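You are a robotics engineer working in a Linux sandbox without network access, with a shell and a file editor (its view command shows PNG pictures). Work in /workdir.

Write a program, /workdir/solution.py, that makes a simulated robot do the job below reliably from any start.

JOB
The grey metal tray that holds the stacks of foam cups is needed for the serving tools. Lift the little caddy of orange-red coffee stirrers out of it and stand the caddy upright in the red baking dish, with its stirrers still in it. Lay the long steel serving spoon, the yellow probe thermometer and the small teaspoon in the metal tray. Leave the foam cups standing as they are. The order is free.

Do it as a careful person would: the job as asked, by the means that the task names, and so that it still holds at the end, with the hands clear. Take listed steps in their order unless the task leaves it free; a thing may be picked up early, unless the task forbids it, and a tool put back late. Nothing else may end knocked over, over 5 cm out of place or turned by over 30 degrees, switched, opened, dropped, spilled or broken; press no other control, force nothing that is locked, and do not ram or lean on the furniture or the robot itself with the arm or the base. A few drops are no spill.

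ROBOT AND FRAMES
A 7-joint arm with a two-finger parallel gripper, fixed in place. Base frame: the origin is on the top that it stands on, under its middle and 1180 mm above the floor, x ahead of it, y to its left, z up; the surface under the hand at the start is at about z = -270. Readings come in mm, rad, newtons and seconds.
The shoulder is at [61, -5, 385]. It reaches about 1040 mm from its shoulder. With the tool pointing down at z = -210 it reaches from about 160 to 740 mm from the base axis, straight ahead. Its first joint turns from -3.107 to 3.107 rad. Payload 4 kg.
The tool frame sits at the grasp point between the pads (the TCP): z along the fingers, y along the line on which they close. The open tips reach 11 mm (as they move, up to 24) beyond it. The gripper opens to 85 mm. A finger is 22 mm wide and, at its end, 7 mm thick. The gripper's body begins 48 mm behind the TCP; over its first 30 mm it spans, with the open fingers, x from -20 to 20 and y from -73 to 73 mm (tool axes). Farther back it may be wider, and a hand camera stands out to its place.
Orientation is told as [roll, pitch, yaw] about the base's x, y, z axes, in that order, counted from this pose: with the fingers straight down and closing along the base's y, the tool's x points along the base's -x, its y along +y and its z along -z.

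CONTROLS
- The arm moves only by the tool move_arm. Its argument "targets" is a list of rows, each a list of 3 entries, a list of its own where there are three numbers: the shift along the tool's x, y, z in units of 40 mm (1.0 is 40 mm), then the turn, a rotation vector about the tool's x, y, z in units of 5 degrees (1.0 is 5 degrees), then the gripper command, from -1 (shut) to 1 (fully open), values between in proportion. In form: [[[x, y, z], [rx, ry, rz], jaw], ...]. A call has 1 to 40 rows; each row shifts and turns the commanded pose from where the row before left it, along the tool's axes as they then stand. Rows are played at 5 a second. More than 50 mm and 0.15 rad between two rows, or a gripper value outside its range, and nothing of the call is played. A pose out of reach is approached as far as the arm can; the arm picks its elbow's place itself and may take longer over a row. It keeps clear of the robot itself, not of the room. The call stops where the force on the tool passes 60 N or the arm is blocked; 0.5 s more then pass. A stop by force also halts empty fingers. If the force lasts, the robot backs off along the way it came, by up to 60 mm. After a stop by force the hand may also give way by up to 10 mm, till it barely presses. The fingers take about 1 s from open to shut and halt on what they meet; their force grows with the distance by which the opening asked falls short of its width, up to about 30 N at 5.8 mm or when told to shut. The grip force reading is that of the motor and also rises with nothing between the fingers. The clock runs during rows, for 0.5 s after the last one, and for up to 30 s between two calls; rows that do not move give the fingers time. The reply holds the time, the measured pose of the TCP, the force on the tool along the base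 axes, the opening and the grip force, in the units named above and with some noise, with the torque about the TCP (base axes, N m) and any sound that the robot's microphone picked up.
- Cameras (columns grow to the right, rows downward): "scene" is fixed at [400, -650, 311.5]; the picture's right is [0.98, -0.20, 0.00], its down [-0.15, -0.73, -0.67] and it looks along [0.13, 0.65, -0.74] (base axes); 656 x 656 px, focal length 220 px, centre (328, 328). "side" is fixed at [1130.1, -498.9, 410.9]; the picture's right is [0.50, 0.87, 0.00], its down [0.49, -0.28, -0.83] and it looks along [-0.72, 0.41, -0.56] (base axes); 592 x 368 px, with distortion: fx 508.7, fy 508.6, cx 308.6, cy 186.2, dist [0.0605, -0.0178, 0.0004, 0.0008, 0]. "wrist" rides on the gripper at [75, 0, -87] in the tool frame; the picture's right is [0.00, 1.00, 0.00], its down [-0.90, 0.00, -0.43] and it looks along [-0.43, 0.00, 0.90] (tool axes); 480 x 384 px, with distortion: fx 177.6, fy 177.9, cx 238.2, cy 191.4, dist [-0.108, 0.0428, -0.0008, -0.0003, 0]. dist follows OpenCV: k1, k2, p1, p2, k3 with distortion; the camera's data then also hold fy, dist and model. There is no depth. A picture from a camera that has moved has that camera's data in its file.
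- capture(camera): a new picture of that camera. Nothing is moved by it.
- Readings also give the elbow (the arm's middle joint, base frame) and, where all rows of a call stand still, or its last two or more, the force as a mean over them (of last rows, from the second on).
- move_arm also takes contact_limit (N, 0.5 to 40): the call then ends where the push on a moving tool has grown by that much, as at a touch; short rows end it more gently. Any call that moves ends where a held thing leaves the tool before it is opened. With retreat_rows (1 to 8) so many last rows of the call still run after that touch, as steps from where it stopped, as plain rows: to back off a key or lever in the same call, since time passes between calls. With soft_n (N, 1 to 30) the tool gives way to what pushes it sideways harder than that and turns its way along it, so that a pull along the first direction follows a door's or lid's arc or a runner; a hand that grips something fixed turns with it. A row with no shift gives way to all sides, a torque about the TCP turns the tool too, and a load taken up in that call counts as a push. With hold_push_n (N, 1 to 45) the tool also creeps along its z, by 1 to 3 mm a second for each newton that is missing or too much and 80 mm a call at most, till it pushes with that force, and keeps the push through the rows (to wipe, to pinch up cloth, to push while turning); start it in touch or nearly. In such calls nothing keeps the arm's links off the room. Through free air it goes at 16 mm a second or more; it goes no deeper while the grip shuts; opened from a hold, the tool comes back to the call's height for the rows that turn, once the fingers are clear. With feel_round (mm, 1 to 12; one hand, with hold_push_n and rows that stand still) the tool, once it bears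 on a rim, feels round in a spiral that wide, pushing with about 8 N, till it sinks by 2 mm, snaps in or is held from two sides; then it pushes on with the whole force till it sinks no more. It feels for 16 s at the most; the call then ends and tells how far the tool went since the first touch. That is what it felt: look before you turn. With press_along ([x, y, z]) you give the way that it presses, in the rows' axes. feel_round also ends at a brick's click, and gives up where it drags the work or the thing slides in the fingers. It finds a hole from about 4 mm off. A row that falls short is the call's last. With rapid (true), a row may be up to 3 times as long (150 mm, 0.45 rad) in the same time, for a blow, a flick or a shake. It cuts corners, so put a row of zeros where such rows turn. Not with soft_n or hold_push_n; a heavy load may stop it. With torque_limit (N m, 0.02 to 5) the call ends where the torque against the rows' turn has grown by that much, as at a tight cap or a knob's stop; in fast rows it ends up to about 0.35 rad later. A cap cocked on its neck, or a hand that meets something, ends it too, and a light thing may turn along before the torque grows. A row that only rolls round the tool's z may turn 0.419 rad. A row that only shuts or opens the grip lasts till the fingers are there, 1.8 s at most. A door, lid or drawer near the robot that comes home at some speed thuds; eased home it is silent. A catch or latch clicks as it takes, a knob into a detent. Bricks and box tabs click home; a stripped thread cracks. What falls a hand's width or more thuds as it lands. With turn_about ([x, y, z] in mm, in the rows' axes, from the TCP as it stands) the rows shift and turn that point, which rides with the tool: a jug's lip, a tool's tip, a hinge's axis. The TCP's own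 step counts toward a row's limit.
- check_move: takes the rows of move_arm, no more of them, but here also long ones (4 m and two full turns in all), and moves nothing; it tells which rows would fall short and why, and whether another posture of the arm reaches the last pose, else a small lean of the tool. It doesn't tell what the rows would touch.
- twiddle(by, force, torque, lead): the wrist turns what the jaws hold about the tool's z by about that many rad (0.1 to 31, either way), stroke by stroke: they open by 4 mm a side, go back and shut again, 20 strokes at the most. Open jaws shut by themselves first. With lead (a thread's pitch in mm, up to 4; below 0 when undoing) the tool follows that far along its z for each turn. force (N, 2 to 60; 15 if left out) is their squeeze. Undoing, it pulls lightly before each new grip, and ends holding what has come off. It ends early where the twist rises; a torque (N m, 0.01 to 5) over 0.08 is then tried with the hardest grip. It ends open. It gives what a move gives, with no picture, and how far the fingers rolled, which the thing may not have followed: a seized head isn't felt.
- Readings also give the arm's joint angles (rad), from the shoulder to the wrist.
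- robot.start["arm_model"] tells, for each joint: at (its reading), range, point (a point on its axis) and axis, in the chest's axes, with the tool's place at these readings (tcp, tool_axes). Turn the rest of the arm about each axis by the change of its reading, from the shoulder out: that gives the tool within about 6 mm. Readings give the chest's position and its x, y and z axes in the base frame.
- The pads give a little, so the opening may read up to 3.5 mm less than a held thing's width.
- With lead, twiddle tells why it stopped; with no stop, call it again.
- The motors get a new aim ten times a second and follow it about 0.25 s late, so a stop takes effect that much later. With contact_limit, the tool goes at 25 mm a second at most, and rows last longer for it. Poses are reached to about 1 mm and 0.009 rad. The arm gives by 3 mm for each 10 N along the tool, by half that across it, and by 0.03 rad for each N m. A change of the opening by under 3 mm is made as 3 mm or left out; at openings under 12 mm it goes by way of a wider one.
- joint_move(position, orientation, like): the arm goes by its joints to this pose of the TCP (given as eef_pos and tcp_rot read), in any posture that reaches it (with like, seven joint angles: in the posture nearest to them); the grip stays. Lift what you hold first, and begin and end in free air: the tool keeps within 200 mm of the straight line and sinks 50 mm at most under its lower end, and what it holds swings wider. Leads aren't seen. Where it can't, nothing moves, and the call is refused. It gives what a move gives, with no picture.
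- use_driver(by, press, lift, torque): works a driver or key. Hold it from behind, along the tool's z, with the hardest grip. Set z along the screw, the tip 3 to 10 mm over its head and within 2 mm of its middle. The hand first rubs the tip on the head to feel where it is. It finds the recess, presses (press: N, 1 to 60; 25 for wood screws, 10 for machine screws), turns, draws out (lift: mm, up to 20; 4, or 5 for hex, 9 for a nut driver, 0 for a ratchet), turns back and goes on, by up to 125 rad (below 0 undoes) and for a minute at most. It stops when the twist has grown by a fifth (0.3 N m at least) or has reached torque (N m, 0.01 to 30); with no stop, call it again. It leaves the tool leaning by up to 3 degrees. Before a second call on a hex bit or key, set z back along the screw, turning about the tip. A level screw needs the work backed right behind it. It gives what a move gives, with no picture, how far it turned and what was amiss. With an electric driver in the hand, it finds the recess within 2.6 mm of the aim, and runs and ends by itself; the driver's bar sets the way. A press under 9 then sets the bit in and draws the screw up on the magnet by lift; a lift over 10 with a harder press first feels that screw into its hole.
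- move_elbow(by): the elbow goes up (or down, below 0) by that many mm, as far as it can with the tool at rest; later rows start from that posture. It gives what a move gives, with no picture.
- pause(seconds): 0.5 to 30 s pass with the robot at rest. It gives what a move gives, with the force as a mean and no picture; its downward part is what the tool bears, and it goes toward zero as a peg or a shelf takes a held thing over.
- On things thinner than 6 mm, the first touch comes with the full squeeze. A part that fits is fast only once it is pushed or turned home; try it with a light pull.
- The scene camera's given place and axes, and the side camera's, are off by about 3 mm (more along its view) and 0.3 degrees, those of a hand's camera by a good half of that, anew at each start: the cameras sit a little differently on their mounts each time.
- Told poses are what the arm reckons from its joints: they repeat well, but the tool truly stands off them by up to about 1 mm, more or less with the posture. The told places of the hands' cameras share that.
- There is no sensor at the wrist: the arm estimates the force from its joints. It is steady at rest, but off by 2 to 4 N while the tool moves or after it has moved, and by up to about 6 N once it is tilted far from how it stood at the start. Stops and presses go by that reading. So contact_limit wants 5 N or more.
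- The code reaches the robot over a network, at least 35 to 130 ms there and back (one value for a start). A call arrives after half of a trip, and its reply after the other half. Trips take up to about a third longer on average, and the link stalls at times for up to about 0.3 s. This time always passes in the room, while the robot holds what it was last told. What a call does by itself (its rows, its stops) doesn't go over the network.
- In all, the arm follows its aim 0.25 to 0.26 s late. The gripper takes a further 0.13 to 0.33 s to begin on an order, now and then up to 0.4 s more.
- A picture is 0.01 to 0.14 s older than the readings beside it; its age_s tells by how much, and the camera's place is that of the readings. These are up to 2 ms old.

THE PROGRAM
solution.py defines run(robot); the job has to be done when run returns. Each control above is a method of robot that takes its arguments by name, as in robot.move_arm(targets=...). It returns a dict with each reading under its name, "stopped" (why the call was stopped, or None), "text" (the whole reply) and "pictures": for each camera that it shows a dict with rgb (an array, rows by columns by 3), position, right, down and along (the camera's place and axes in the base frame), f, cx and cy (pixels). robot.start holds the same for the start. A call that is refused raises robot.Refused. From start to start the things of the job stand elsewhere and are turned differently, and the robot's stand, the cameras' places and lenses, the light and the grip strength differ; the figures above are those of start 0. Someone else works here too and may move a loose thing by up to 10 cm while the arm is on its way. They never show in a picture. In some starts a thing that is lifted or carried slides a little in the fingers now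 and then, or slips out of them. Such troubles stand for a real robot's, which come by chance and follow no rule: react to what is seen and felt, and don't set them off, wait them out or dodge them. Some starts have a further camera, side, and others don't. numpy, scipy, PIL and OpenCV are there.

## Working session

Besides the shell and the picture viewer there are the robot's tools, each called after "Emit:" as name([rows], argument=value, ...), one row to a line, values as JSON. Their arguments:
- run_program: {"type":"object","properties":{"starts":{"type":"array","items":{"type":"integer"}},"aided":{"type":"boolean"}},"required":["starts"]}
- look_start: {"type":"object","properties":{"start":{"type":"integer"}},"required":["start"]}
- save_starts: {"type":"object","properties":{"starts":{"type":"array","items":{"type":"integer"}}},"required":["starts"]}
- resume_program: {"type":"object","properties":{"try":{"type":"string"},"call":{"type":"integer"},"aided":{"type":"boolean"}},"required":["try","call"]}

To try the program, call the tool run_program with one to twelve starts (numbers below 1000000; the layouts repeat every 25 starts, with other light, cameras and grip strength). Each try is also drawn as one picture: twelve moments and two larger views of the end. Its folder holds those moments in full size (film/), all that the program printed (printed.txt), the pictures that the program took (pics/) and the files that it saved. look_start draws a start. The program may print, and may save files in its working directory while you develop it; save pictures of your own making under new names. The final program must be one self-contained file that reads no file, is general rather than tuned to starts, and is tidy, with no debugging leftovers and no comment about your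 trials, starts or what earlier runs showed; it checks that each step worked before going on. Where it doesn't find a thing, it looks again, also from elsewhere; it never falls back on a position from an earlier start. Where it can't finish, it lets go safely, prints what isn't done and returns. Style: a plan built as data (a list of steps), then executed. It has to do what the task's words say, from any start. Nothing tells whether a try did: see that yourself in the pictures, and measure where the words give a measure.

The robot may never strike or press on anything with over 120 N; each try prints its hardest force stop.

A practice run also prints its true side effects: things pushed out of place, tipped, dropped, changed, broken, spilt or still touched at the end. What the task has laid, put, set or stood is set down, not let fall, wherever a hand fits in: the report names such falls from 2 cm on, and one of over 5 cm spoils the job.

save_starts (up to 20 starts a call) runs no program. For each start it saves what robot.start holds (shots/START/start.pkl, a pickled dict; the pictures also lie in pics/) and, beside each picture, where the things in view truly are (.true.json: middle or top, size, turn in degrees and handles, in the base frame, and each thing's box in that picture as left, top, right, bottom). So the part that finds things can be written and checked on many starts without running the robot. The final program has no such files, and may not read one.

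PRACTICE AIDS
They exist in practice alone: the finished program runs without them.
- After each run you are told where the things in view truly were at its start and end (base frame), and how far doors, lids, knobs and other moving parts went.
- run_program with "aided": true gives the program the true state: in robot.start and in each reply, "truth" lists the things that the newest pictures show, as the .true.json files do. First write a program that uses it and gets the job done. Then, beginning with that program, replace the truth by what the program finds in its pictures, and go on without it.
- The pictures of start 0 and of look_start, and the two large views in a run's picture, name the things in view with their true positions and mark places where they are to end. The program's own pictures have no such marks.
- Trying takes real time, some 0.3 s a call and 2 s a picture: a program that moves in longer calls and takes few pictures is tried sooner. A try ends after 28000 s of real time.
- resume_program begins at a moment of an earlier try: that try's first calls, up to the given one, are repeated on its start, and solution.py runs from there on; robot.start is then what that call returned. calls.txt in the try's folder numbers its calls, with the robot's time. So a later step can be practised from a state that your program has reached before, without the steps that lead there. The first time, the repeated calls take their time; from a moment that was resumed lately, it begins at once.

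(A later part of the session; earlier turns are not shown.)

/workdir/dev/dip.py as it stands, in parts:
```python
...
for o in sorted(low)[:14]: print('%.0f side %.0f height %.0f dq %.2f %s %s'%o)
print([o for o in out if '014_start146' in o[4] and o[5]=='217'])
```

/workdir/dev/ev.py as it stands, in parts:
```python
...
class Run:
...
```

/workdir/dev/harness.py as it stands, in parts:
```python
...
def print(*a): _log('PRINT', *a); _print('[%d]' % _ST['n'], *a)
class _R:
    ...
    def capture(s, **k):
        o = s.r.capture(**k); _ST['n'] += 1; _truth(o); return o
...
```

View /tmp/m.png

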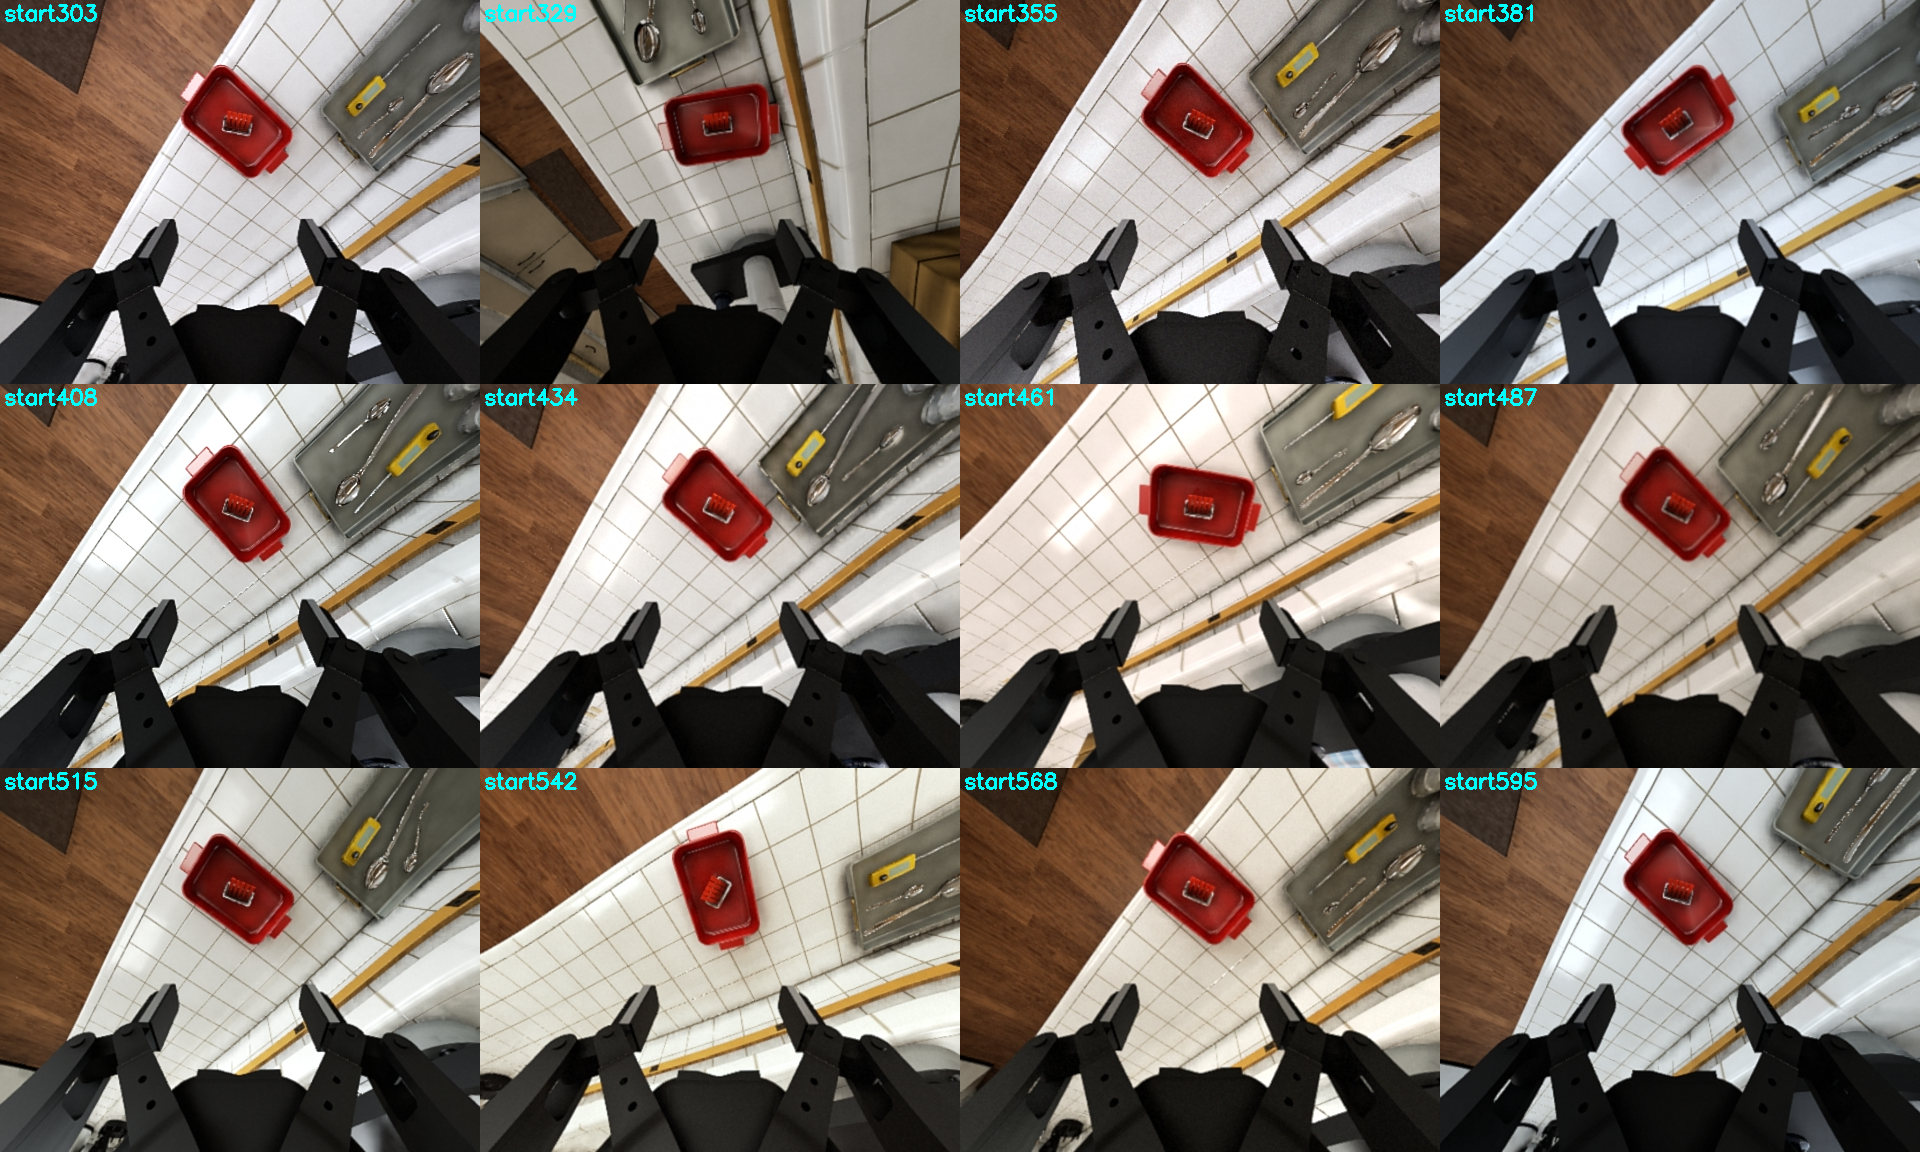

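Emit:
run_program(starts=[622,648,674,696,701,735,763,789,819,832,866,877], aided=false)

```text
start 622: the program ran to its end; ended at 347 s after 203 calls; force stops 0; side effects: none; picture: runs/023_start622/film.png
truly, at the start (base frame, mm): stirrer caddy middle [400.0, -333.0, -243.0], turned 14.0 degrees; dish top [292.0, 70.0, -265.0], turned -68.0 degrees; serving spoon middle [598.0, 290.0, -259.0], turned -172.0 degrees; galvanised cup tray top [344.0, -387.0, -267.0], turned 14.0 degrees; probe thermometer middle [601.0, -327.0, -260.0], turned -107.0 degrees; teaspoon middle [664.0, -54.0, -263.0], turned 101.0 degrees; coffee stirrer middle [426.0, -335.0, -228.0], turned 15.0 degrees; coffee stirrer middle [414.0, -338.0, -228.0], turned 15.0 degrees; coffee stirrer middle [402.0, -341.0, -228.0], turned 14.0 degrees; coffee stirrer middle [391.0, -344.0, -228.0], turned 15.0 degrees; foam cup middle [461.0, -496.0, -106.0], turned 15.0 degrees; coffee stirrer middle [379.0, -347.0, -228.0], turned 14.0 degrees
truly, at the end (base frame, mm): stirrer caddy middle [290.0, 73.0, -242.0], turned 113.0 degrees; dish top [292.0, 70.0, -265.0], turned -68.0 degrees; serving spoon middle [337.0, -340.0, -255.0], turned 123.0 degrees; galvanised cup tray top [344.0, -387.0, -267.0], turned 14.0 degrees; probe thermometer middle [264.0, -345.0, -256.0], turned -63.0 degrees; teaspoon middle [405.0, -321.0, -259.0], turned 104.0 degrees; coffee stirrer middle [288.0, 98.0, -227.0], turned 113.0 degrees; coffee stirrer middle [293.0, 87.0, -227.0], turned 113.0 degrees; coffee stirrer middle [297.0, 76.0, -227.0], turned 113.0 degrees; coffee stirrer middle [302.0, 65.0, -227.0], turned 113.0 degrees; coffee stirrer middle [307.0, 54.0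, -227.0], turned 113.0 degrees; baking dish middle [292.0, 70.0, -241.0], turned -68.0 degrees
truly, parts that move: probe thermometer on button slides from 0 (shut) to 4 (open) mm: -0 at the start, -0 to -0 on the way, -0 at the end
The job is done.

start 648: the program ran to its end; ended at 410 s after 250 calls; force stops 0; side effects: none; picture: runs/023_start648/film.png
truly, at the start (base frame, mm): stirrer caddy middle [390.0, -281.0, -243.0], turned 0.0 degrees; dish top [450.0, 30.0, -265.0], turned 0.0 degrees; serving spoon middle [584.0, 260.0, -259.0], turned 54.0 degrees; galvanised cup tray top [322.0, -320.0, -267.0], turned 0.0 degrees; probe thermometer middle [636.0, -5.0, -260.0], turned -91.0 degrees; teaspoon middle [670.0, -233.0, -263.0], turned 91.0 degrees; baking dish middle [450.0, 30.0, -241.0], turned 0.0 degrees
truly, at the end (base frame, mm): stirrer caddy middle [449.0, 31.0, -242.0], turned 16.0 degrees; dish top [450.0, 30.0, -265.0], turned 0.0 degrees; serving spoon middle [323.0, -266.0, -255.0], turned -72.0 degrees; galvanised cup tray top [322.0, -320.0, -267.0], turned 0.0 degrees; probe thermometer middle [254.0, -258.0, -256.0], turned -84.0 degrees; teaspoon middle [398.0, -247.0, -259.0], turned 93.0 degrees; coffee stirrer middle [439.0, 20.0, -227.0], turned 16.0 degrees; coffee stirrer middle [428.0, 16.0, -227.0], turned 16.0 degrees; coffee stirrer middle [451.0, 23.0, -227.0], turned 16.0 degrees; coffee stirrer middle [463.0, 26.0, -227.0], turned 16.0 degrees; coffee stirrer middle [474.0, 30.0, -227.0], turned 16.0 degrees; baking dish middle [450.0, 30.0, -241.0], turned 0.0 degrees
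truly, parts that move: probe thermometer on button slides from 0 (shut) to 4 (open) mm: -0 at the start, -0 to -0 on the way, -0 at the end
serving spoon: the serving spoon does not show where it was
teaspoon: the held thing left the tool; the commanded pose is now the measured one
teaspoon: the teaspoon does not show where it was
The job is done.

start 674: the program ran to its end; ended at 375 s after 221 calls; force stops 0; side effects: none; picture: runs/023_start674/film.png
truly, at the start (base frame, mm): stirrer caddy middle [253.0, -413.0, -243.0], turned -179.0 degrees; dish top [294.0, 4.0, -265.0], turned 165.0 degrees; serving spoon middle [629.0, 341.0, -259.0], turned -73.0 degrees; galvanised cup tray top [321.0, -374.0, -267.0], turned -179.0 degrees; probe thermometer middle [606.0, -339.0, -260.0], turned 127.0 degrees; teaspoon middle [587.0, -100.0, -263.0], turned 170.0 degrees; foam cup middle [403.0, -228.0, 42.0], turned -179.0 degrees; foam cup middle [403.0, -228.0, 25.0], turned -179.0 degrees; foam cup middle [403.0, -228.0, 9.0], turned -179.0 degrees; foam cup middle [403.0, -228.0, -8.0], turned -179.0 degrees; foam cup middle [403.0, -228.0, -24.0], turned -179.0 degrees; foam cup middle [403.0, -228.0, -41.0], turned -179.0 degrees; foam cup middle [403.0, -228.0, -57.0], turned -179.0 degrees; foam cup middle [403.0, -228.0, -73.0], turned -179.0 degrees; foam cup middle [403.0, -228.0, -90.0], turned -179.0 degrees; foam cup middle [403.0, -228.0, -106.0], turned -179.0 degrees
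truly, at the end (base frame, mm): stirrer caddy middle [292.0, 3.0, -242.0], turned -165.0 degrees; dish top [294.0, 4.0, -265.0], turned 165.0 degrees; serving spoon middle [316.0, -423.0, -255.0], turned -72.0 degrees; galvanised cup tray top [321.0, -374.0, -267.0], turned -179.0 degrees; probe thermometer middle [390.0, -435.0, -256.0], turned 103.0 degrees; teaspoon middle [262.0, -480.0, -259.0], turned 90.0 degrees; foam cup middle [403.0, -228.0, 42.0], turned -179.0 degrees; foam cup middle [403.0, -228.0, 25.0], turned -179.0 degrees; foam cup middle [403.0, -228.0, 9.0], turned -179.0 degrees; foam cup middle [403.0, -228.0, -8.0], turned -179.0 degrees; foam cup middle [319.0, -239.0, -24.0], turned -179.0 degrees; foam cup middle [403.0, -228.0, -24.0], turned -179.0 degrees; coffee stirrer middle [313.0, 18.0, -227.0], turned -165.0 degrees; coffee stirrer middle [301.0, 15.0, -227.0], turned -165.0 degrees; coffee stirrer middle [289.0, 11.0, -227.0], turned -165.0 degrees; foam cup middle [319.0, -239.0, -40.0], turned -179.0 degrees
truly, parts that move: probe thermometer on button slides from 0 (shut) to 4 (open) mm: -0 at the start, -0 to -0 on the way, -0 at the end
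The job is done.

start 696: the program ran to its end; ended at 352 s after 205 calls; force stops 0; side effects: none; picture: runs/023_start696/film.png
truly, at the start (base frame, mm): stirrer caddy middle [560.0, 616.0, 27.0], turned 135.0 degrees; dish top [123.0, 451.0, 5.0], turned 22.0 degrees; serving spoon middle [309.0, 121.0, 11.0], turned 61.0 degrees; galvanised cup tray top [635.0, 595.0, 3.0], turned 135.0 degrees; probe thermometer middle [237.0, 652.0, 10.0], turned -39.0 degrees; teaspoon middle [458.0, 704.0, 7.0], turned -164.0 degrees; baking dish middle [123.0, 451.0, 29.0], turned 22.0 degrees; probe thermometer on button middle [307.0, 596.0, 28.0], slid to -0.0 (shut 0.0, open 4.0)
truly, at the end (base frame, mm): stirrer caddy middle [123.0, 450.0, 28.0], turned 172.0 degrees; dish top [123.0, 451.0, 5.0], turned 22.0 degrees; serving spoon middle [598.0, 542.0, 15.0], turned -178.0 degrees; galvanised cup tray top [635.0, 595.0, 3.0], turned 135.0 degrees; probe thermometer middle [621.0, 614.0, 14.0], turned -175.0 degrees; teaspoon middle [622.0, 474.0, 11.0], turned -147.0 degrees; coffee stirrer middle [148.0, 455.0, 43.0], turned 172.0 degrees; coffee stirrer middle [136.0, 457.0, 43.0], turned 172.0 degrees; coffee stirrer middle [124.0, 458.0, 43.0], turned 172.0 degrees; coffee stirrer middle [112.0, 460.0, 43.0], turned 172.0 degrees; coffee stirrer middle [101.0, 462.0, 43.0], turned 172.0 degrees; baking dish middle [123.0, 451.0, 29.0], turned 22.0 degrees
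truly, parts that move: probe thermometer on button slides from 0 (shut) to 4 (open) mm: -0 at the start, -0 to -0 on the way, -0 at the end; tea towel drawer slides from 0 (shut) to 400 (open) mm: 0 at the start, 0 to 0 on the way, 0 at the end; spoon drawer slides from 0 (shut) to 400 (open) mm: 0 at the start, 0 to 0 on the way, 0 at the end
serving spoon: the serving spoon does not show where it was
The job is done.

start 701: the program ran to its end; ended at 350 s after 199 calls; force stops 0; side effects: none; picture: runs/023_start701/film.png
truly, at the start (base frame, mm): stirrer caddy middle [803.0, 3.0, 27.0], turned 91.0 degrees; dish top [492.0, 179.0, 5.0], turned -86.0 degrees; serving spoon middle [291.0, -78.0, 11.0], turned -116.0 degrees; galvanised cup tray top [843.0, -64.0, 3.0], turned 91.0 degrees; probe thermometer middle [827.0, 293.0, 10.0], turned 114.0 degrees; teaspoon middle [684.0, 269.0, 7.0], turned -80.0 degrees; dotted succulent pot middle [801.0, -330.0, 370.0], turned 103.0 degrees
truly, at the end (base frame, mm): stirrer caddy middle [495.0, 181.0, 28.0], turned 94.0 degrees; dish top [492.0, 179.0, 5.0], turned -86.0 degrees; serving spoon middle [794.0, -87.0, 15.0], turned -17.0 degrees; galvanised cup tray top [843.0, -64.0, 3.0], turned 91.0 degrees; probe thermometer middle [785.0, -2.0, 14.0], turned 2.0 degrees; teaspoon middle [735.0, -106.0, 11.0], turned -17.0 degrees; coffee stirrer middle [503.0, 194.0, 43.0], turned 94.0 degrees; coffee stirrer middle [504.0, 182.0, 43.0], turned 94.0 degrees; coffee stirrer middle [502.0, 206.0, 43.0], turned 94.0 degrees; coffee stirrer middle [505.0, 170.0, 43.0], turned 94.0 degrees; coffee stirrer middle [506.0, 158.0, 43.0], turned 94.0 degrees; baking dish middle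 [492.0, 179.0, 29.0], turned -86.0 degrees
truly, parts that move: probe thermometer on button slides from 0 (shut) to 4 (open) mm: -0 at the start, -0 to -0 on the way, -0 at the end; tea towel drawer slides from 0 (shut) to 400 (open) mm: 0 at the start, 0 to 0 on the way, 0 at the end; spoon drawer slides from 0 (shut) to 400 (open) mm: 0 at the start, 0 to 0 on the way, 0 at the end
probe thermometer: stopped in row 5: the held thing left the tool; the commanded pose is now the measured one
The job is done.

start 735: the program ran to its end; ended at 361 s after 207 calls; force stops 0; side effects: none; picture: runs/023_start735/film.png
truly, at the start (base frame, mm): stirrer caddy middle [560.0, 616.0, 27.0], turned 135.0 degrees; dish top [307.0, 256.0, 5.0], turned 104.0 degrees; serving spoon middle [-26.0, 334.0, 11.0], turned 23.0 degrees; galvanised cup tray top [635.0, 595.0, 3.0], turned 135.0 degrees; probe thermometer middle [422.0, 826.0, 10.0], turned -5.0 degrees; teaspoon middle [201.0, 635.0, 7.0], turned 159.0 degrees; dotted succulent pot middle [799.0, 333.0, 370.0], turned 148.0 degrees; baking dish middle [307.0, 256.0, 29.0], turned 104.0 degrees
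truly, at the end (base frame, mm): stirrer caddy middle [304.0, 256.0, 28.0], turned 105.0 degrees; dish top [307.0, 256.0, 5.0], turned 104.0 degrees; serving spoon middle [592.0, 567.0, 15.0], turned -116.0 degrees; galvanised cup tray top [635.0, 595.0, 3.0], turned 135.0 degrees; probe thermometer middle [658.0, 533.0, 14.0], turned 50.0 degrees; teaspoon middle [499.0, 577.0, 11.0], turned 45.0 degrees; coffee stirrer middle [315.0, 246.0, 43.0], turned 105.0 degrees; coffee stirrer middle [312.0, 258.0, 43.0], turned 105.0 degrees; coffee stirrer middle [318.0, 235.0, 43.0], turned 105.0 degrees; coffee stirrer middle [309.0, 270.0, 43.0], turned 105.0 degrees; coffee stirrer middle [306.0, 281.0, 43.0], turned 105.0 degrees; baking dish middle [307.0, 256.0, 29.0], turned 104.0 degrees
truly, parts that move: tea towel drawer slides from 0 (shut) to 400 (open) mm: 0 at the start, 0 to 0 on the way, 0 at the end; serving spoon drawer slides from 0 (shut) to 400 (open) mm: 0 at the start, 0 to 0 on the way, 0 at the end; probe thermometer on button slides from 0 (shut) to 4 (open) mm: -0 at the start, -0 to -0 on the way, -0 at the end; spoon drawer slides from 0 (shut) to 400 (open) mm: 0 at the start, 0 to 0 on the way, 0 at the end
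The job is done.

start 763: the program ran to its end; ended at 388 s after 242 calls; force stops 0; side effects: none; picture: runs/023_start763/film.png
truly, at the start (base frame, mm): stirrer caddy middle [250.0, -462.0, -243.0], turned -178.0 degrees; dish top [520.0, 1.0, -265.0], turned -4.0 degrees; serving spoon middle [304.0, 172.0, -259.0], turned -15.0 degrees; galvanised cup tray top [316.0, -421.0, -267.0], turned -178.0 degrees; probe thermometer middle [687.0, -415.0, -260.0], turned -113.0 degrees; teaspoon middle [686.0, -209.0, -263.0], turned 114.0 degrees; foam cup middle [394.0, -273.0, 42.0], turned -178.0 degrees; foam cup middle [394.0, -273.0, 25.0], turned -178.0 degrees; foam cup middle [394.0, -273.0, 9.0], turned -178.0 degrees; foam cup middle [394.0, -273.0, -8.0], turned -178.0 degrees; foam cup middle [394.0, -273.0, -24.0], turned -178.0 degrees; foam cup middle [394.0, -273.0, -41.0], turned -178.0 degrees; foam cup middle [394.0, -273.0, -57.0], turned -178.0 degrees; foam cup middle [310.0, -286.0, -24.0], turned -178.0 degrees; foam cup middle [394.0, -273.0, -73.0], turned -178.0 degrees; foam cup middle [310.0, -286.0, -40.0], turned -178.0 degrees
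truly, at the end (base frame, mm): stirrer caddy middle [519.0, 4.0, -242.0], turned -154.0 degrees; dish top [520.0, 1.0, -265.0], turned -4.0 degrees; serving spoon middle [312.0, -467.0, -255.0], turned -71.0 degrees; galvanised cup tray top [316.0, -421.0, -267.0], turned -178.0 degrees; probe thermometer middle [261.0, -486.0, -256.0], turned -84.0 degrees; teaspoon middle [397.0, -485.0, -259.0], turned 98.0 degrees; foam cup middle [394.0, -273.0, 42.0], turned -178.0 degrees; foam cup middle [394.0, -273.0, 25.0], turned -178.0 degrees; foam cup middle [394.0, -273.0, 9.0], turned -178.0 degrees; foam cup middle [394.0, -273.0, -8.0], turned -178.0 degrees; foam cup middle [394.0, -273.0, -24.0], turned -178.0 degrees; foam cup middle [394.0, -273.0, -41.0], turned -178.0 degrees; foam cup middle [394.0, -273.0, -57.0], turned -178.0 degrees; coffee stirrer middle [505.0, 6.0, -227.0], turned -154.0 degrees; coffee stirrer middle [515.0, 11.0, -227.0], turned -154.0 degrees; coffee stirrer middle [494.0, 1.0, -227.0], turned -154.0 degrees
truly, parts that move: tea towel drawer slides from 0 (shut) to 400 (open) mm: 0 at the start, 0 to 0 on the way, 0 at the end; probe thermometer on button slides from 0 (shut) to 4 (open) mm: -0 at the start, -0 to -0 on the way, -0 at the end; spoon drawer slides from 0 (shut) to 400 (open) mm: 0 at the start, 0 to 0 on the way, 0 at the end
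The job is done.

start 789: the program ran to its end; ended at 395 s after 232 calls; force stops 0; side effects: none; picture: runs/023_start789/film.png
truly, at the start (base frame, mm): stirrer caddy middle [317.0, -501.0, -243.0], turned -178.0 degrees; dish top [399.0, 18.0, -265.0], turned 9.0 degrees; serving spoon middle [301.0, 323.0, -259.0], turned -108.0 degrees; galvanised cup tray top [384.0, -460.0, -267.0], turned -178.0 degrees; probe thermometer middle [622.0, -242.0, -260.0], turned 92.0 degrees; teaspoon middle [695.0, -271.0, -263.0], turned 73.0 degrees; foam cup middle [463.0, -312.0, 42.0], turned -178.0 degrees; foam cup middle [463.0, -312.0, 25.0], turned -178.0 degrees; foam cup middle [463.0, -312.0, 9.0], turned -178.0 degrees; foam cup middle [463.0, -312.0, -8.0], turned -178.0 degrees; foam cup middle [379.0, -325.0, -24.0], turned -178.0 degrees; foam cup middle [463.0, -312.0, -24.0], turned -178.0 degrees; foam cup middle [379.0, -325.0, -40.0], turned -178.0 degrees; foam cup middle [463.0, -312.0, -41.0], turned -178.0 degrees; foam cup middle [379.0, -325.0, -57.0], turned -178.0 degrees; foam cup middle [463.0, -312.0, -57.0], turned -178.0 degrees
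truly, at the end (base frame, mm): stirrer caddy middle [399.0, 18.0, -242.0], turned -170.0 degrees; dish top [399.0, 18.0, -265.0], turned 9.0 degrees; serving spoon middle [318.0, -511.0, -255.0], turned 81.0 degrees; galvanised cup tray top [384.0, -460.0, -267.0], turned -178.0 degrees; probe thermometer middle [449.0, -517.0, -256.0], turned 92.0 degrees; teaspoon middle [370.0, -564.0, -259.0], turned 94.0 degrees; coffee stirrer middle [386.0, 24.0, -227.0], turned -170.0 degrees; coffee stirrer middle [374.0, 22.0, -227.0], turned -170.0 degrees; coffee stirrer middle [398.0, 27.0, -227.0], turned -170.0 degrees; coffee stirrer middle [410.0, 29.0, -227.0], turned -170.0 degrees; coffee stirrer middle [421.0, 31.0, -227.0], turned -170.0 degrees; foam cup middle [463.0, -312.0, 42.0], turned -178.0 degrees; foam cup middle [463.0, -312.0, 25.0], turned -178.0 degrees; foam cup middle [463.0, -312.0, 9.0], turned -178.0 degrees; foam cup middle [463.0, -312.0, -8.0], turned -178.0 degrees; baking dish middle [399.0, 18.0, -241.0], turned 9.0 degrees
truly, parts that move: probe thermometer on button slides from 0 (shut) to 4 (open) mm: -0 at the start, -0 to -0 on the way, -0 at the end; tea towel drawer slides from 0 (shut) to 400 (open) mm: 0 at the start, 0 to 0 on the way, 0 at the end; spoon drawer slides from 0 (shut) to 400 (open) mm: 0 at the start, 0 to 0 on the way, 0 at the end
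serving spoon: the serving spoon does not show where it was
The job is done.

start 819: the program ran to its end; ended at 381 s after 220 calls; force stops 0; side effects: none; picture: runs/023_start819/film.png
truly, at the start (base frame, mm): stirrer caddy middle [243.0, -297.0, -243.0], turned 174.0 degrees; dish top [384.0, 110.0, -265.0], turned -175.0 degrees; serving spoon middle [358.0, 393.0, -259.0], turned 67.0 degrees; galvanised cup tray top [315.0, -266.0, -267.0], turned 174.0 degrees; probe thermometer middle [583.0, -225.0, -260.0], turned 81.0 degrees; teaspoon middle [650.0, -255.0, -263.0], turned -91.0 degrees; foam cup middle [414.0, -131.0, 42.0], turned 174.0 degrees; foam cup middle [414.0, -131.0, 25.0], turned 174.0 degrees; foam cup middle [414.0, -131.0, 9.0], turned 174.0 degrees; foam cup middle [414.0, -131.0, -8.0], turned 174.0 degrees; foam cup middle [414.0, -131.0, -24.0], turned 174.0 degrees; foam cup middle [414.0, -131.0, -41.0], turned 174.0 degrees; foam cup middle [329.0, -132.0, -24.0], turned 174.0 degrees; foam cup middle [414.0, -131.0, -57.0], turned 174.0 degrees; foam cup middle [329.0, -132.0, -40.0], turned 174.0 degrees; foam cup middle [414.0, -131.0, -73.0], turned 174.0 degrees
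truly, at the end (base frame, mm): stirrer caddy middle [383.0, 112.0, -242.0], turned -175.0 degrees; dish top [384.0, 110.0, -265.0], turned -175.0 degrees; serving spoon middle [305.0, -307.0, -255.0], turned -79.0 degrees; galvanised cup tray top [315.0, -266.0, -267.0], turned 174.0 degrees; probe thermometer middle [377.0, -326.0, -256.0], turned 95.0 degrees; teaspoon middle [254.0, -342.0, -259.0], turned -96.0 degrees; foam cup middle [414.0, -131.0, 42.0], turned 174.0 degrees; foam cup middle [414.0, -131.0, 25.0], turned 174.0 degrees; foam cup middle [414.0, -131.0, 9.0], turned 174.0 degrees; foam cup middle [414.0, -131.0, -8.0], turned 174.0 degrees; foam cup middle [329.0, -132.0, -24.0], turned 174.0 degrees; foam cup middle [414.0, -131.0, -24.0], turned 174.0 degrees; foam cup middle [329.0, -132.0, -40.0], turned 174.0 degrees; foam cup middle [414.0, -131.0, -41.0], turned 174.0 degrees; foam cup middle [329.0, -132.0, -57.0], turned 174.0 degrees; foam cup middle [414.0, -131.0, -57.0], turned 174.0 degrees
truly, parts that move: probe thermometer on button slides from 0 (shut) to 4 (open) mm: -0 at the start, -0 to -0 on the way, -0 at the end; serving spoon drawer slides from 0 (shut) to 400 (open) mm: 0 at the start, 0 to 0 on the way, 0 at the end; tea towel drawer slides from 0 (shut) to 400 (open) mm: 0 at the start, 0 to 0 on the way, 0 at the end; spoon drawer slides from 0 (shut) to 400 (open) mm: 0 at the start, 0 to 0 on the way, 0 at the end
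The job is done.

start 832: the program ran to its end; ended at 327 s after 197 calls; force stops 0; side effects: none; picture: runs/023_start832/film.png
truly, at the start (base frame, mm): stirrer caddy middle [390.0, -281.0, -243.0], turned 0.0 degrees; dish top [437.0, 46.0, -265.0], turned 179.0 degrees; serving spoon middle [474.0, 230.0, -259.0], turned -158.0 degrees; galvanised cup tray top [322.0, -320.0, -267.0], turned 0.0 degrees; probe thermometer middle [619.0, -355.0, -260.0], turned 30.0 degrees; teaspoon middle [674.0, -190.0, -263.0], turned 174.0 degrees; foam cup middle [238.0, -465.0, 42.0], turned 0.0 degrees; foam cup middle [238.0, -465.0, 25.0], turned 0.0 degrees; foam cup middle [238.0, -465.0, 9.0], turned 0.0 degrees; foam cup middle [238.0, -465.0, -8.0], turned 0.0 degrees; foam cup middle [238.0, -465.0, -24.0], turned 0.0 degrees; foam cup middle [323.0, -455.0, -24.0], turned 0.0 degrees; foam cup middle [238.0, -465.0, -41.0], turned 0.0 degrees; foam cup middle [323.0, -455.0, -40.0], turned 0.0 degrees; foam cup middle [238.0, -465.0, -57.0], turned 0.0 degrees; foam cup middle [323.0, -455.0, -57.0], turned 0.0 degrees
truly, at the end (base frame, mm): stirrer caddy middle [437.0, 47.0, -242.0], turned 29.0 degrees; dish top [437.0, 46.0, -265.0], turned 179.0 degrees; serving spoon middle [328.0, -269.0, -255.0], turned 108.0 degrees; galvanised cup tray top [322.0, -320.0, -267.0], turned 0.0 degrees; probe thermometer middle [255.0, -282.0, -256.0], turned -78.0 degrees; teaspoon middle [399.0, -294.0, -259.0], turned 90.0 degrees; coffee stirrer middle [431.0, 34.0, -227.0], turned 29.0 degrees; coffee stirrer middle [441.0, 39.0, -227.0], turned 29.0 degrees; coffee stirrer middle [420.0, 28.0, -227.0], turned 29.0 degrees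; coffee stirrer middle [452.0, 45.0, -227.0], turned 29.0 degrees; coffee stirrer middle [463.0, 51.0, -227.0], turned 29.0 degrees; baking dish middle [437.0, 46.0, -241.0], turned 179.0 degrees
truly, parts that move: tea towel drawer slides from 0 (shut) to 400 (open) mm: 0 at the start, 0 to 0 on the way, 0 at the end; probe thermometer on button slides from 0 (shut) to 4 (open) mm: -0 at the start, -0 to -0 on the way, -0 at the end; spoon drawer slides from 0 (shut) to 400 (open) mm: 0 at the start, 0 to 0 on the way, 0 at the end
The job is done.

start 866: the program ran to its end; ended at 303 s after 192 calls; force stops 0; side effects: serving spoon was let fall 4 cm into its place; picture: runs/023_start866/film.png
truly, at the start (base frame, mm): stirrer caddy middle [546.0, 6.0, -243.0], turned 45.0 degrees; dish top [368.0, 269.0, -265.0], turned 45.0 degrees; serving spoon middle [261.0, 433.0, -259.0], turned 71.0 degrees; galvanised cup tray top [525.0, -69.0, -267.0], turned 45.0 degrees; probe thermometer middle [741.0, 146.0, -260.0], turned -102.0 degrees; teaspoon middle [544.0, 175.0, -263.0], turned -41.0 degrees; baking dish middle [368.0, 269.0, -241.0], turned 45.0 degrees
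truly, at the end (base frame, mm): stirrer caddy middle [378.0, 262.0, -242.0], turned 39.0 degrees; dish top [368.0, 269.0, -265.0], turned 45.0 degrees; serving spoon middle [431.0, -57.0, -255.0], turned -29.0 degrees; galvanised cup tray top [525.0, -69.0, -267.0], turned 45.0 degrees; probe thermometer middle [533.0, 8.0, -256.0], turned 135.0 degrees; teaspoon middle [446.0, 3.0, -259.0], turned -33.0 degrees; coffee stirrer middle [364.0, 240.0, -227.0], turned 31.0 degrees; coffee stirrer middle [372.0, 247.0, -227.0], turned 31.0 degrees; coffee stirrer middle [380.0, 253.0, -227.0], turned 31.0 degrees; coffee stirrer middle [388.0, 260.0, -227.0], turned 31.0 degrees; coffee stirrer middle [396.0, 266.0, -227.0], turned 31.0 degrees; baking dish middle [368.0, 269.0, -241.0], turned 45.0 degrees
truly, parts that move: probe thermometer on button slides from 0 (shut) to 4 (open) mm: -0 at the start, -0 to -0 on the way, -0 at the end; tea towel drawer slides from 0 (shut) to 400 (open) mm: 0 at the start, 0 to 0 on the way, 0 at the end; spoon drawer slides from 0 (shut) to 400 (open) mm: 0 at the start, 0 to 0 on the way, 0 at the end
The job is done.

start 877: the program ran to its end; ended at 304 s after 192 calls; force stops 0; side effects: none; picture: runs/023_start877/film.png
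truly, at the start (base frame, mm): stirrer caddy middle [375.0, -262.0, -243.0], turned 2.0 degrees; dish top [450.0, 30.0, -265.0], turned 0.0 degrees; serving spoon middle [493.0, 261.0, -259.0], turned 46.0 degrees; galvanised cup tray top [308.0, -303.0, -267.0], turned 2.0 degrees; probe thermometer middle [593.0, -331.0, -260.0], turned 178.0 degrees; teaspoon middle [543.0, -147.0, -263.0], turned 125.0 degrees; baking dish middle [450.0, 30.0, -241.0], turned 0.0 degrees
truly, at the end (base frame, mm): stirrer caddy middle [450.0, 30.0, -242.0], turned 16.0 degrees; dish top [450.0, 30.0, -265.0], turned 0.0 degrees; serving spoon middle [313.0, -252.0, -255.0], turned -71.0 degrees; galvanised cup tray top [308.0, -303.0, -267.0], turned 2.0 degrees; probe thermometer middle [385.0, -249.0, -256.0], turned 104.0 degrees; teaspoon middle [258.0, -280.0, -259.0], turned 92.0 degrees; coffee stirrer middle [441.0, 19.0, -227.0], turned 16.0 degrees; coffee stirrer middle [429.0, 16.0, -227.0], turned 16.0 degrees; coffee stirrer middle [452.0, 22.0, -227.0], turned 16.0 degrees; coffee stirrer middle [464.0, 25.0, -227.0], turned 16.0 degrees; coffee stirrer middle [476.0, 29.0, -227.0], turned 16.0 degrees; baking dish middle [450.0, 30.0, -241.0], turned 0.0 degrees
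truly, parts that move: probe thermometer on button slides from 0 (shut) to 4 (open) mm: -0 at the start, -0 to -0 on the way, -0 at the end; tea towel drawer slides from 0 (shut) to 400 (open) mm: 0 at the start, 0 to 0 on the way, 0 at the end; spoon drawer slides from 0 (shut) to 400 (open) mm: 0 at the start, 0 to 0 on the way, 0 at the end
The job is done.
```

```bash
cd /workdir; cmp solution.py final_v2.py && cmp solution.py runs/023_start866/solution.py && echo same; cd runs/023_start866; cat printed.txt; ls film; ls pics | grep png | tr '\n' ' '; echo; sed -n '45,115p' calls.txt | tr '\n' ';'
```

```text
same
The job is done.
00_0s.png
01_14s.png
02_36s.png
03_81s.png
04_107s.png
05_125s.png
06_156s.png
07_180s.png
08_222s.png
09_260s.png
10_287s.png
11_303s.png
000_scene.png 000_side.png 000_wrist.png 001_scene.png 003_wrist.png 007_wrist.png 010_wrist.png 015_wrist.png 025_wrist.png 029_wrist.png 032_wrist.png 036_wrist.png 039_wrist.png 043_wrist.png 048_wrist.png 059_wrist.png 067_wrist.png 079_wrist.png 080_scene.png 087_wrist.png 088_wrist.png 089_scene.png 092_wrist.png 097_wrist.png 112_wrist.png 113_scene.png 123_wrist.png 124_wrist.png 125_scene.png 130_wrist.png 137_wrist.png 150_wrist.png 151_scene.png 152_wrist.png 158_wrist.png 159_wrist.png 160_scene.png 163_wrist.png 168_wrist.png 179_wrist.png 180_scene.png 181_wrist.png 188_wrist.png 189_wrist.png 191_scene.png 195_wrist.png 196_wrist.png 197_scene.png 201_wrist.png 202_wrist.png 203_scene.png 205_wrist.png 206_wrist.png 207_scene.png 209_wrist.png 210_wrist.png 211_scene.png 216_wrist.png 
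45 87.3 s joint_move;46 88.9 s joint_move;47 90.3 s joint_move;48 91.8 s joint_move;49 91.8 s capture;50 93.4 s move_arm;51 95.7 s joint_move;52 97.7 s joint_move;53 99.7 s joint_move;54 101.5 s joint_move;55 101.6 s capture;56 102.8 s move_arm;57 107.1 s move_arm;58 108.8 s move_arm;59 110.8 s move_arm;60 113.0 s joint_move;61 114.3 s joint_move;62 115.6 s joint_move;63 117.0 s joint_move;64 117.7 s joint_move;65 117.8 s capture;66 117.9 s capture;67 123.1 s move_arm;68 124.6 s move_arm;69 126.0 s move_arm;70 127.7 s move_arm;71 129.4 s joint_move;72 129.4 s capture;73 129.8 s capture;74 129.9 s capture;75 131.7 s joint_move;76 133.1 s joint_move;77 133.1 s capture;78 136.6 s move_arm;79 139.3 s joint_move;80 141.5 s joint_move;81 141.6 s capture;82 143.6 s move_arm;83 147.1 s move_arm;84 148.0 s move_arm;85 149.9 s move_arm;86 151.9 s move_arm;87 154.7 s joint_move;88 156.1 s joint_move;89 157.5 s joint_move;90 159.0 s joint_move;91 160.6 s joint_move;92 162.0 s joint_move;93 163.0 s joint_move;94 163.1 s capture;95 163.2 s capture;96 165.2 s move_arm;97 167.4 s move_arm;98 168.6 s move_arm;99 170.4 s move_arm;100 171.7 s move_arm;101 173.1 s move_arm;102 175.8 s joint_move;103 177.9 s joint_move;104 177.9 s capture;105 180.2 s capture;106 180.3 s capture;107 182.4 s joint_move;108 183.8 s joint_move;109 185.3 s joint_move;110 187.4 s joint_move;111 187.4 s capture;112 190.6 s move_arm;113 193.2 s joint_move;114 195.4 s joint_move;115 197.8 s joint_move;
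```

View /workdir/runs/023_start866/film.png

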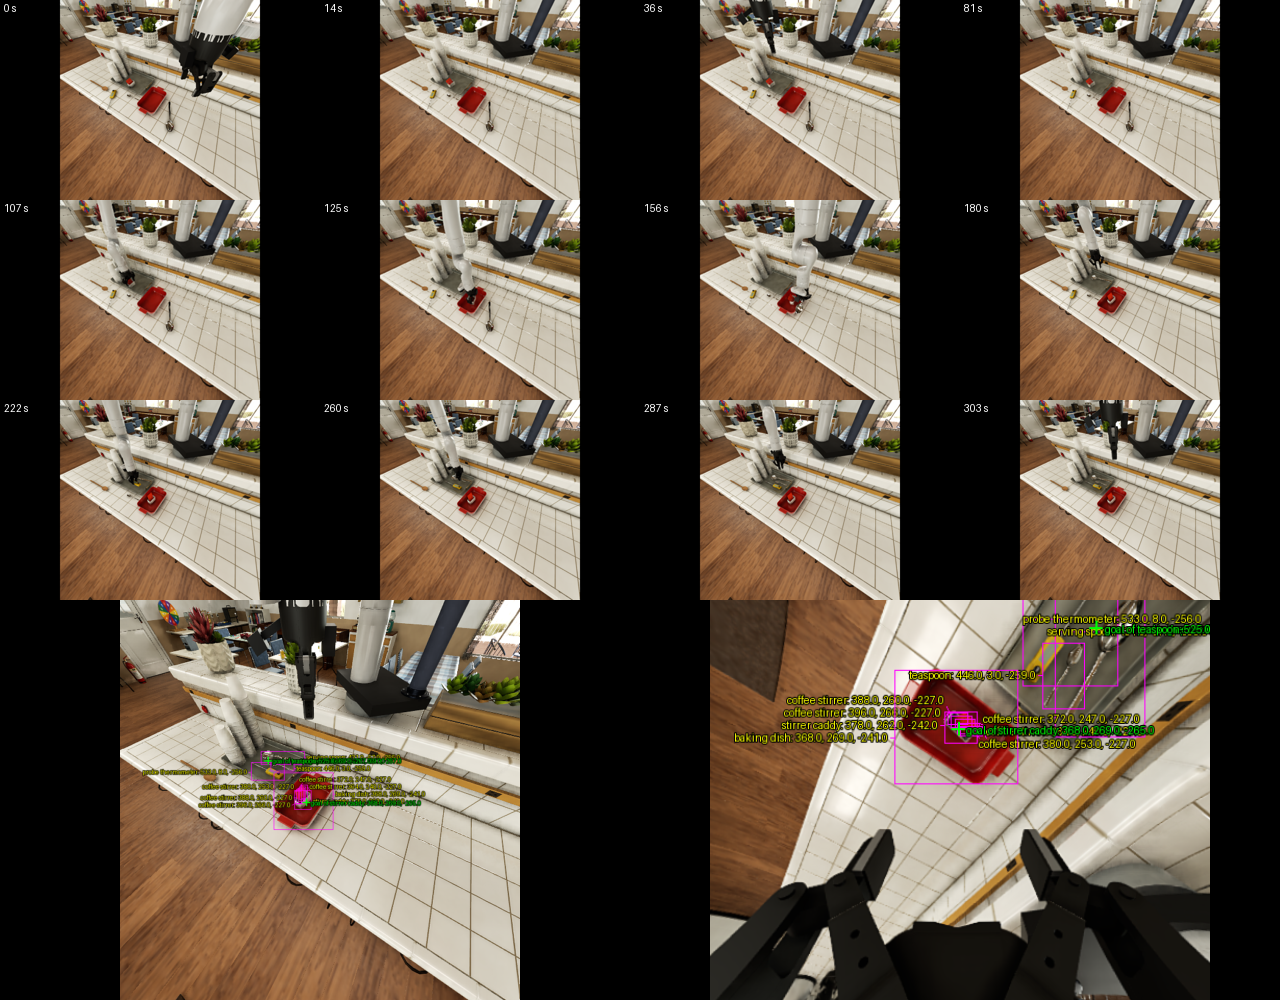

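```bash
cd /workdir/runs/023_start866; rm -f /tmp/m.png; python3 - <<'E'
import cv2,numpy as np
t=[]
for f in ['059_wrist','067_wrist','079_wrist','087_wrist','097_wrist','112_wrist']:
    c=cv2.imread('pics/'+f+'.png'); cv2.putText(c,f,(4,16),0,.6,(255,255,0),2); t.append(c)
c=cv2.imread('pics/113_scene.png')[200:392,120:360]; c=cv2.resize(c,(480,384),interpolation=cv2.INTER_CUBIC); cv2.putText(c,'113_scene',(4,16),0,.6,(255,255,0),2); t.append(c)
for f in ['123_wrist','124_wrist']:
    c=cv2.imread('pics/'+f+'.png'); cv2.putText(c,f,(4,16),0,.6,(255,255,0),2); t.append(c)
cv2.imwrite('/tmp/m.png',np.vstack([np.hstack(t[i:i+3]) for i in (0,3,6)]))
E
```

```text
(no output)
```

View /tmp/m.png

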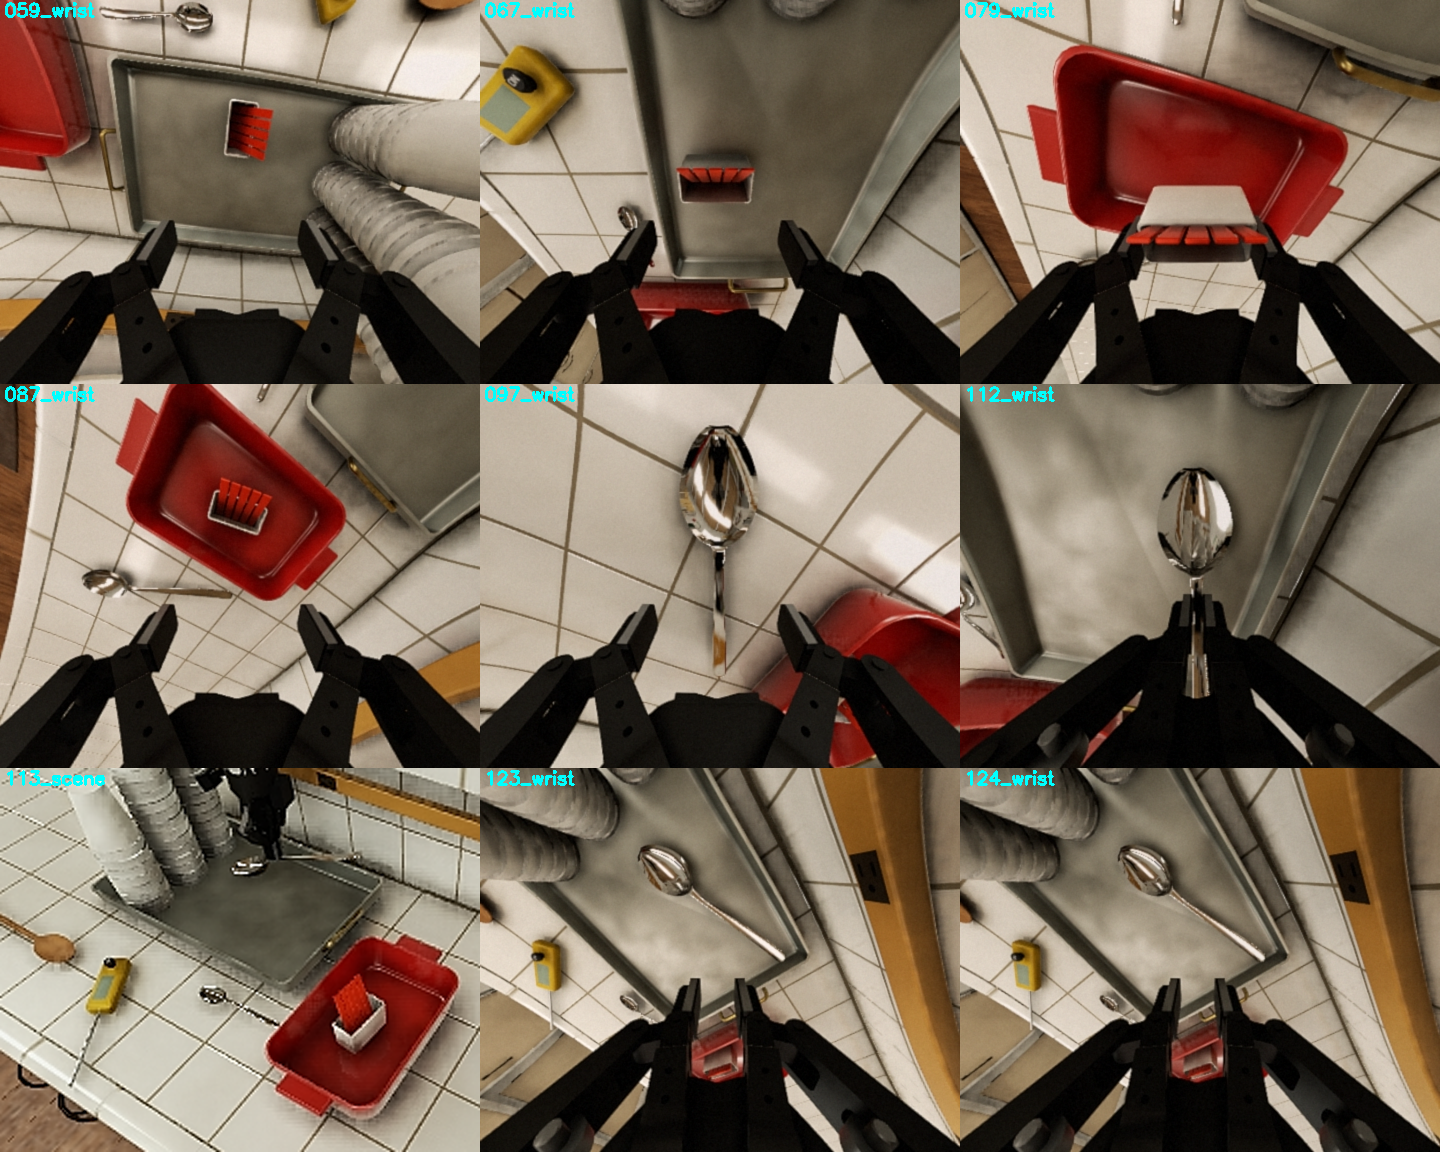

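```bash
cd /workdir; cat > solution.py <<'E'
def run(robot):
    s = robot.start
    print(s["t"], s["eef_pos"], s["tcp_rot"], s["contact_force"], s["opening"], s["stopped"])
    t = robot.capture(camera="wrist").get("truth")
    for x in (t.get("things", []) if isinstance(t, dict) else t or []):
        if x["name"] in ("serving spoon", "stirrer caddy"):
            print(x)
E
cd dev; rm -f /tmp/m.png; python3 - <<'E'
from ev import *
import cv2
t=[]
for name,n in [('012_start86',113),('014_start164',102),('011_start90',102),('011_start83',91),('012_start117',85),('014_start146',97)]:
    R=Run(name);r=R.rec[n];c=cv2.imread(r['file']);cv2.putText(c,'%s tilt %s at %.0f w %.1f'%(name,r['tz']['serving spoon'][1],r['hold'][1][0],r['opening']),(4,16),0,.5,(255,255,0),2);t.append(c)
cv2.imwrite('/tmp/m.png',np.vstack([np.hstack(t[i:i+3]) for i in (0,3)]))
E
```

```text
(no output)
```

Emit:
resume_program(try="023_start866", call=93, aided=true)

```text
start 866: the program ran to its end; ended at 163 s after 1 calls; force stops 0; side effects: serving spoon is still touched; picture: runs/024_start866/film.png
truly, at the start (base frame, mm): stirrer caddy middle [546.0, 6.0, -243.0], turned 45.0 degrees; dish top [368.0, 269.0, -265.0], turned 45.0 degrees; serving spoon middle [261.0, 433.0, -259.0], turned 71.0 degrees; galvanised cup tray top [525.0, -69.0, -267.0], turned 45.0 degrees; probe thermometer middle [741.0, 146.0, -260.0], turned -102.0 degrees; teaspoon middle [544.0, 175.0, -263.0], turned -41.0 degrees; baking dish middle [368.0, 269.0, -241.0], turned 45.0 degrees
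truly, at the end (base frame, mm): stirrer caddy middle [378.0, 262.0, -242.0], turned 39.0 degrees; dish top [368.0, 269.0, -265.0], turned 45.0 degrees; serving spoon middle [424.0, -72.0, -211.0], turned -31.0 degrees; galvanised cup tray top [525.0, -69.0, -267.0], turned 45.0 degrees; probe thermometer middle [741.0, 146.0, -260.0], turned -102.0 degrees; teaspoon middle [544.0, 175.0, -263.0], turned -41.0 degrees; galvanised cup tray middle [525.0, -69.0, -245.0], turned 45.0 degrees; foam cup middle [568.0, -231.0, -188.0], turned 45.0 degrees; foam cup middle [568.0, -231.0, -205.0], turned 45.0 degrees; foam cup middle [568.0, -231.0, -172.0], turned 45.0 degrees; foam cup middle [621.0, -164.0, -188.0], turned 45.0 degrees; foam cup middle [621.0, -164.0, -205.0], turned 45.0 degrees; foam cup middle [568.0, -231.0, -221.0], turned 45.0 degrees; foam cup middle [621.0, -164.0, -172.0], turned 45.0 degrees; foam cup middle [621.0, -164.0, -221.0], turned 45.0 degrees; foam cup middle [568.0, -231.0, -155.0], turned 45.0 degrees
truly, parts that move: probe thermometer on button slides from 0 (shut) to 4 (open) mm: -0 at the start, -0 to -0 on the way, -0 at the end; tea towel drawer slides from 0 (shut) to 400 (open) mm: 0 at the start, 0 to 0 on the way, 0 at the end
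163.0 [452.9, -89.2, -188.5] [-0.002, -0.002, 2.567] [-1.0, -1.8, -0.2] 8.0 None
{'name': 'stirrer caddy', 'centre': [378.0, 262.0, -242.0], 'size': [70.0, 36.0, 45.0], 'yaw': 39.0, 'tilt': 0, 'foot_top_z': [-265.0, -220.0]}
{'name': 'serving spoon', 'centre': [424.0, -72.0, -211.0], 'size': [268.0, 57.0, 21.0], 'yaw': -31.0, 'tilt': 22, 'foot_top_z': [-272.0, -150.0], 'handles': [[394.0, -54.0, -197.0]]}
```

```bash
cd /workdir; cp solution.py dev/probe.py; cp final_v2.py solution.py; echo restored
```

```text
restored
```

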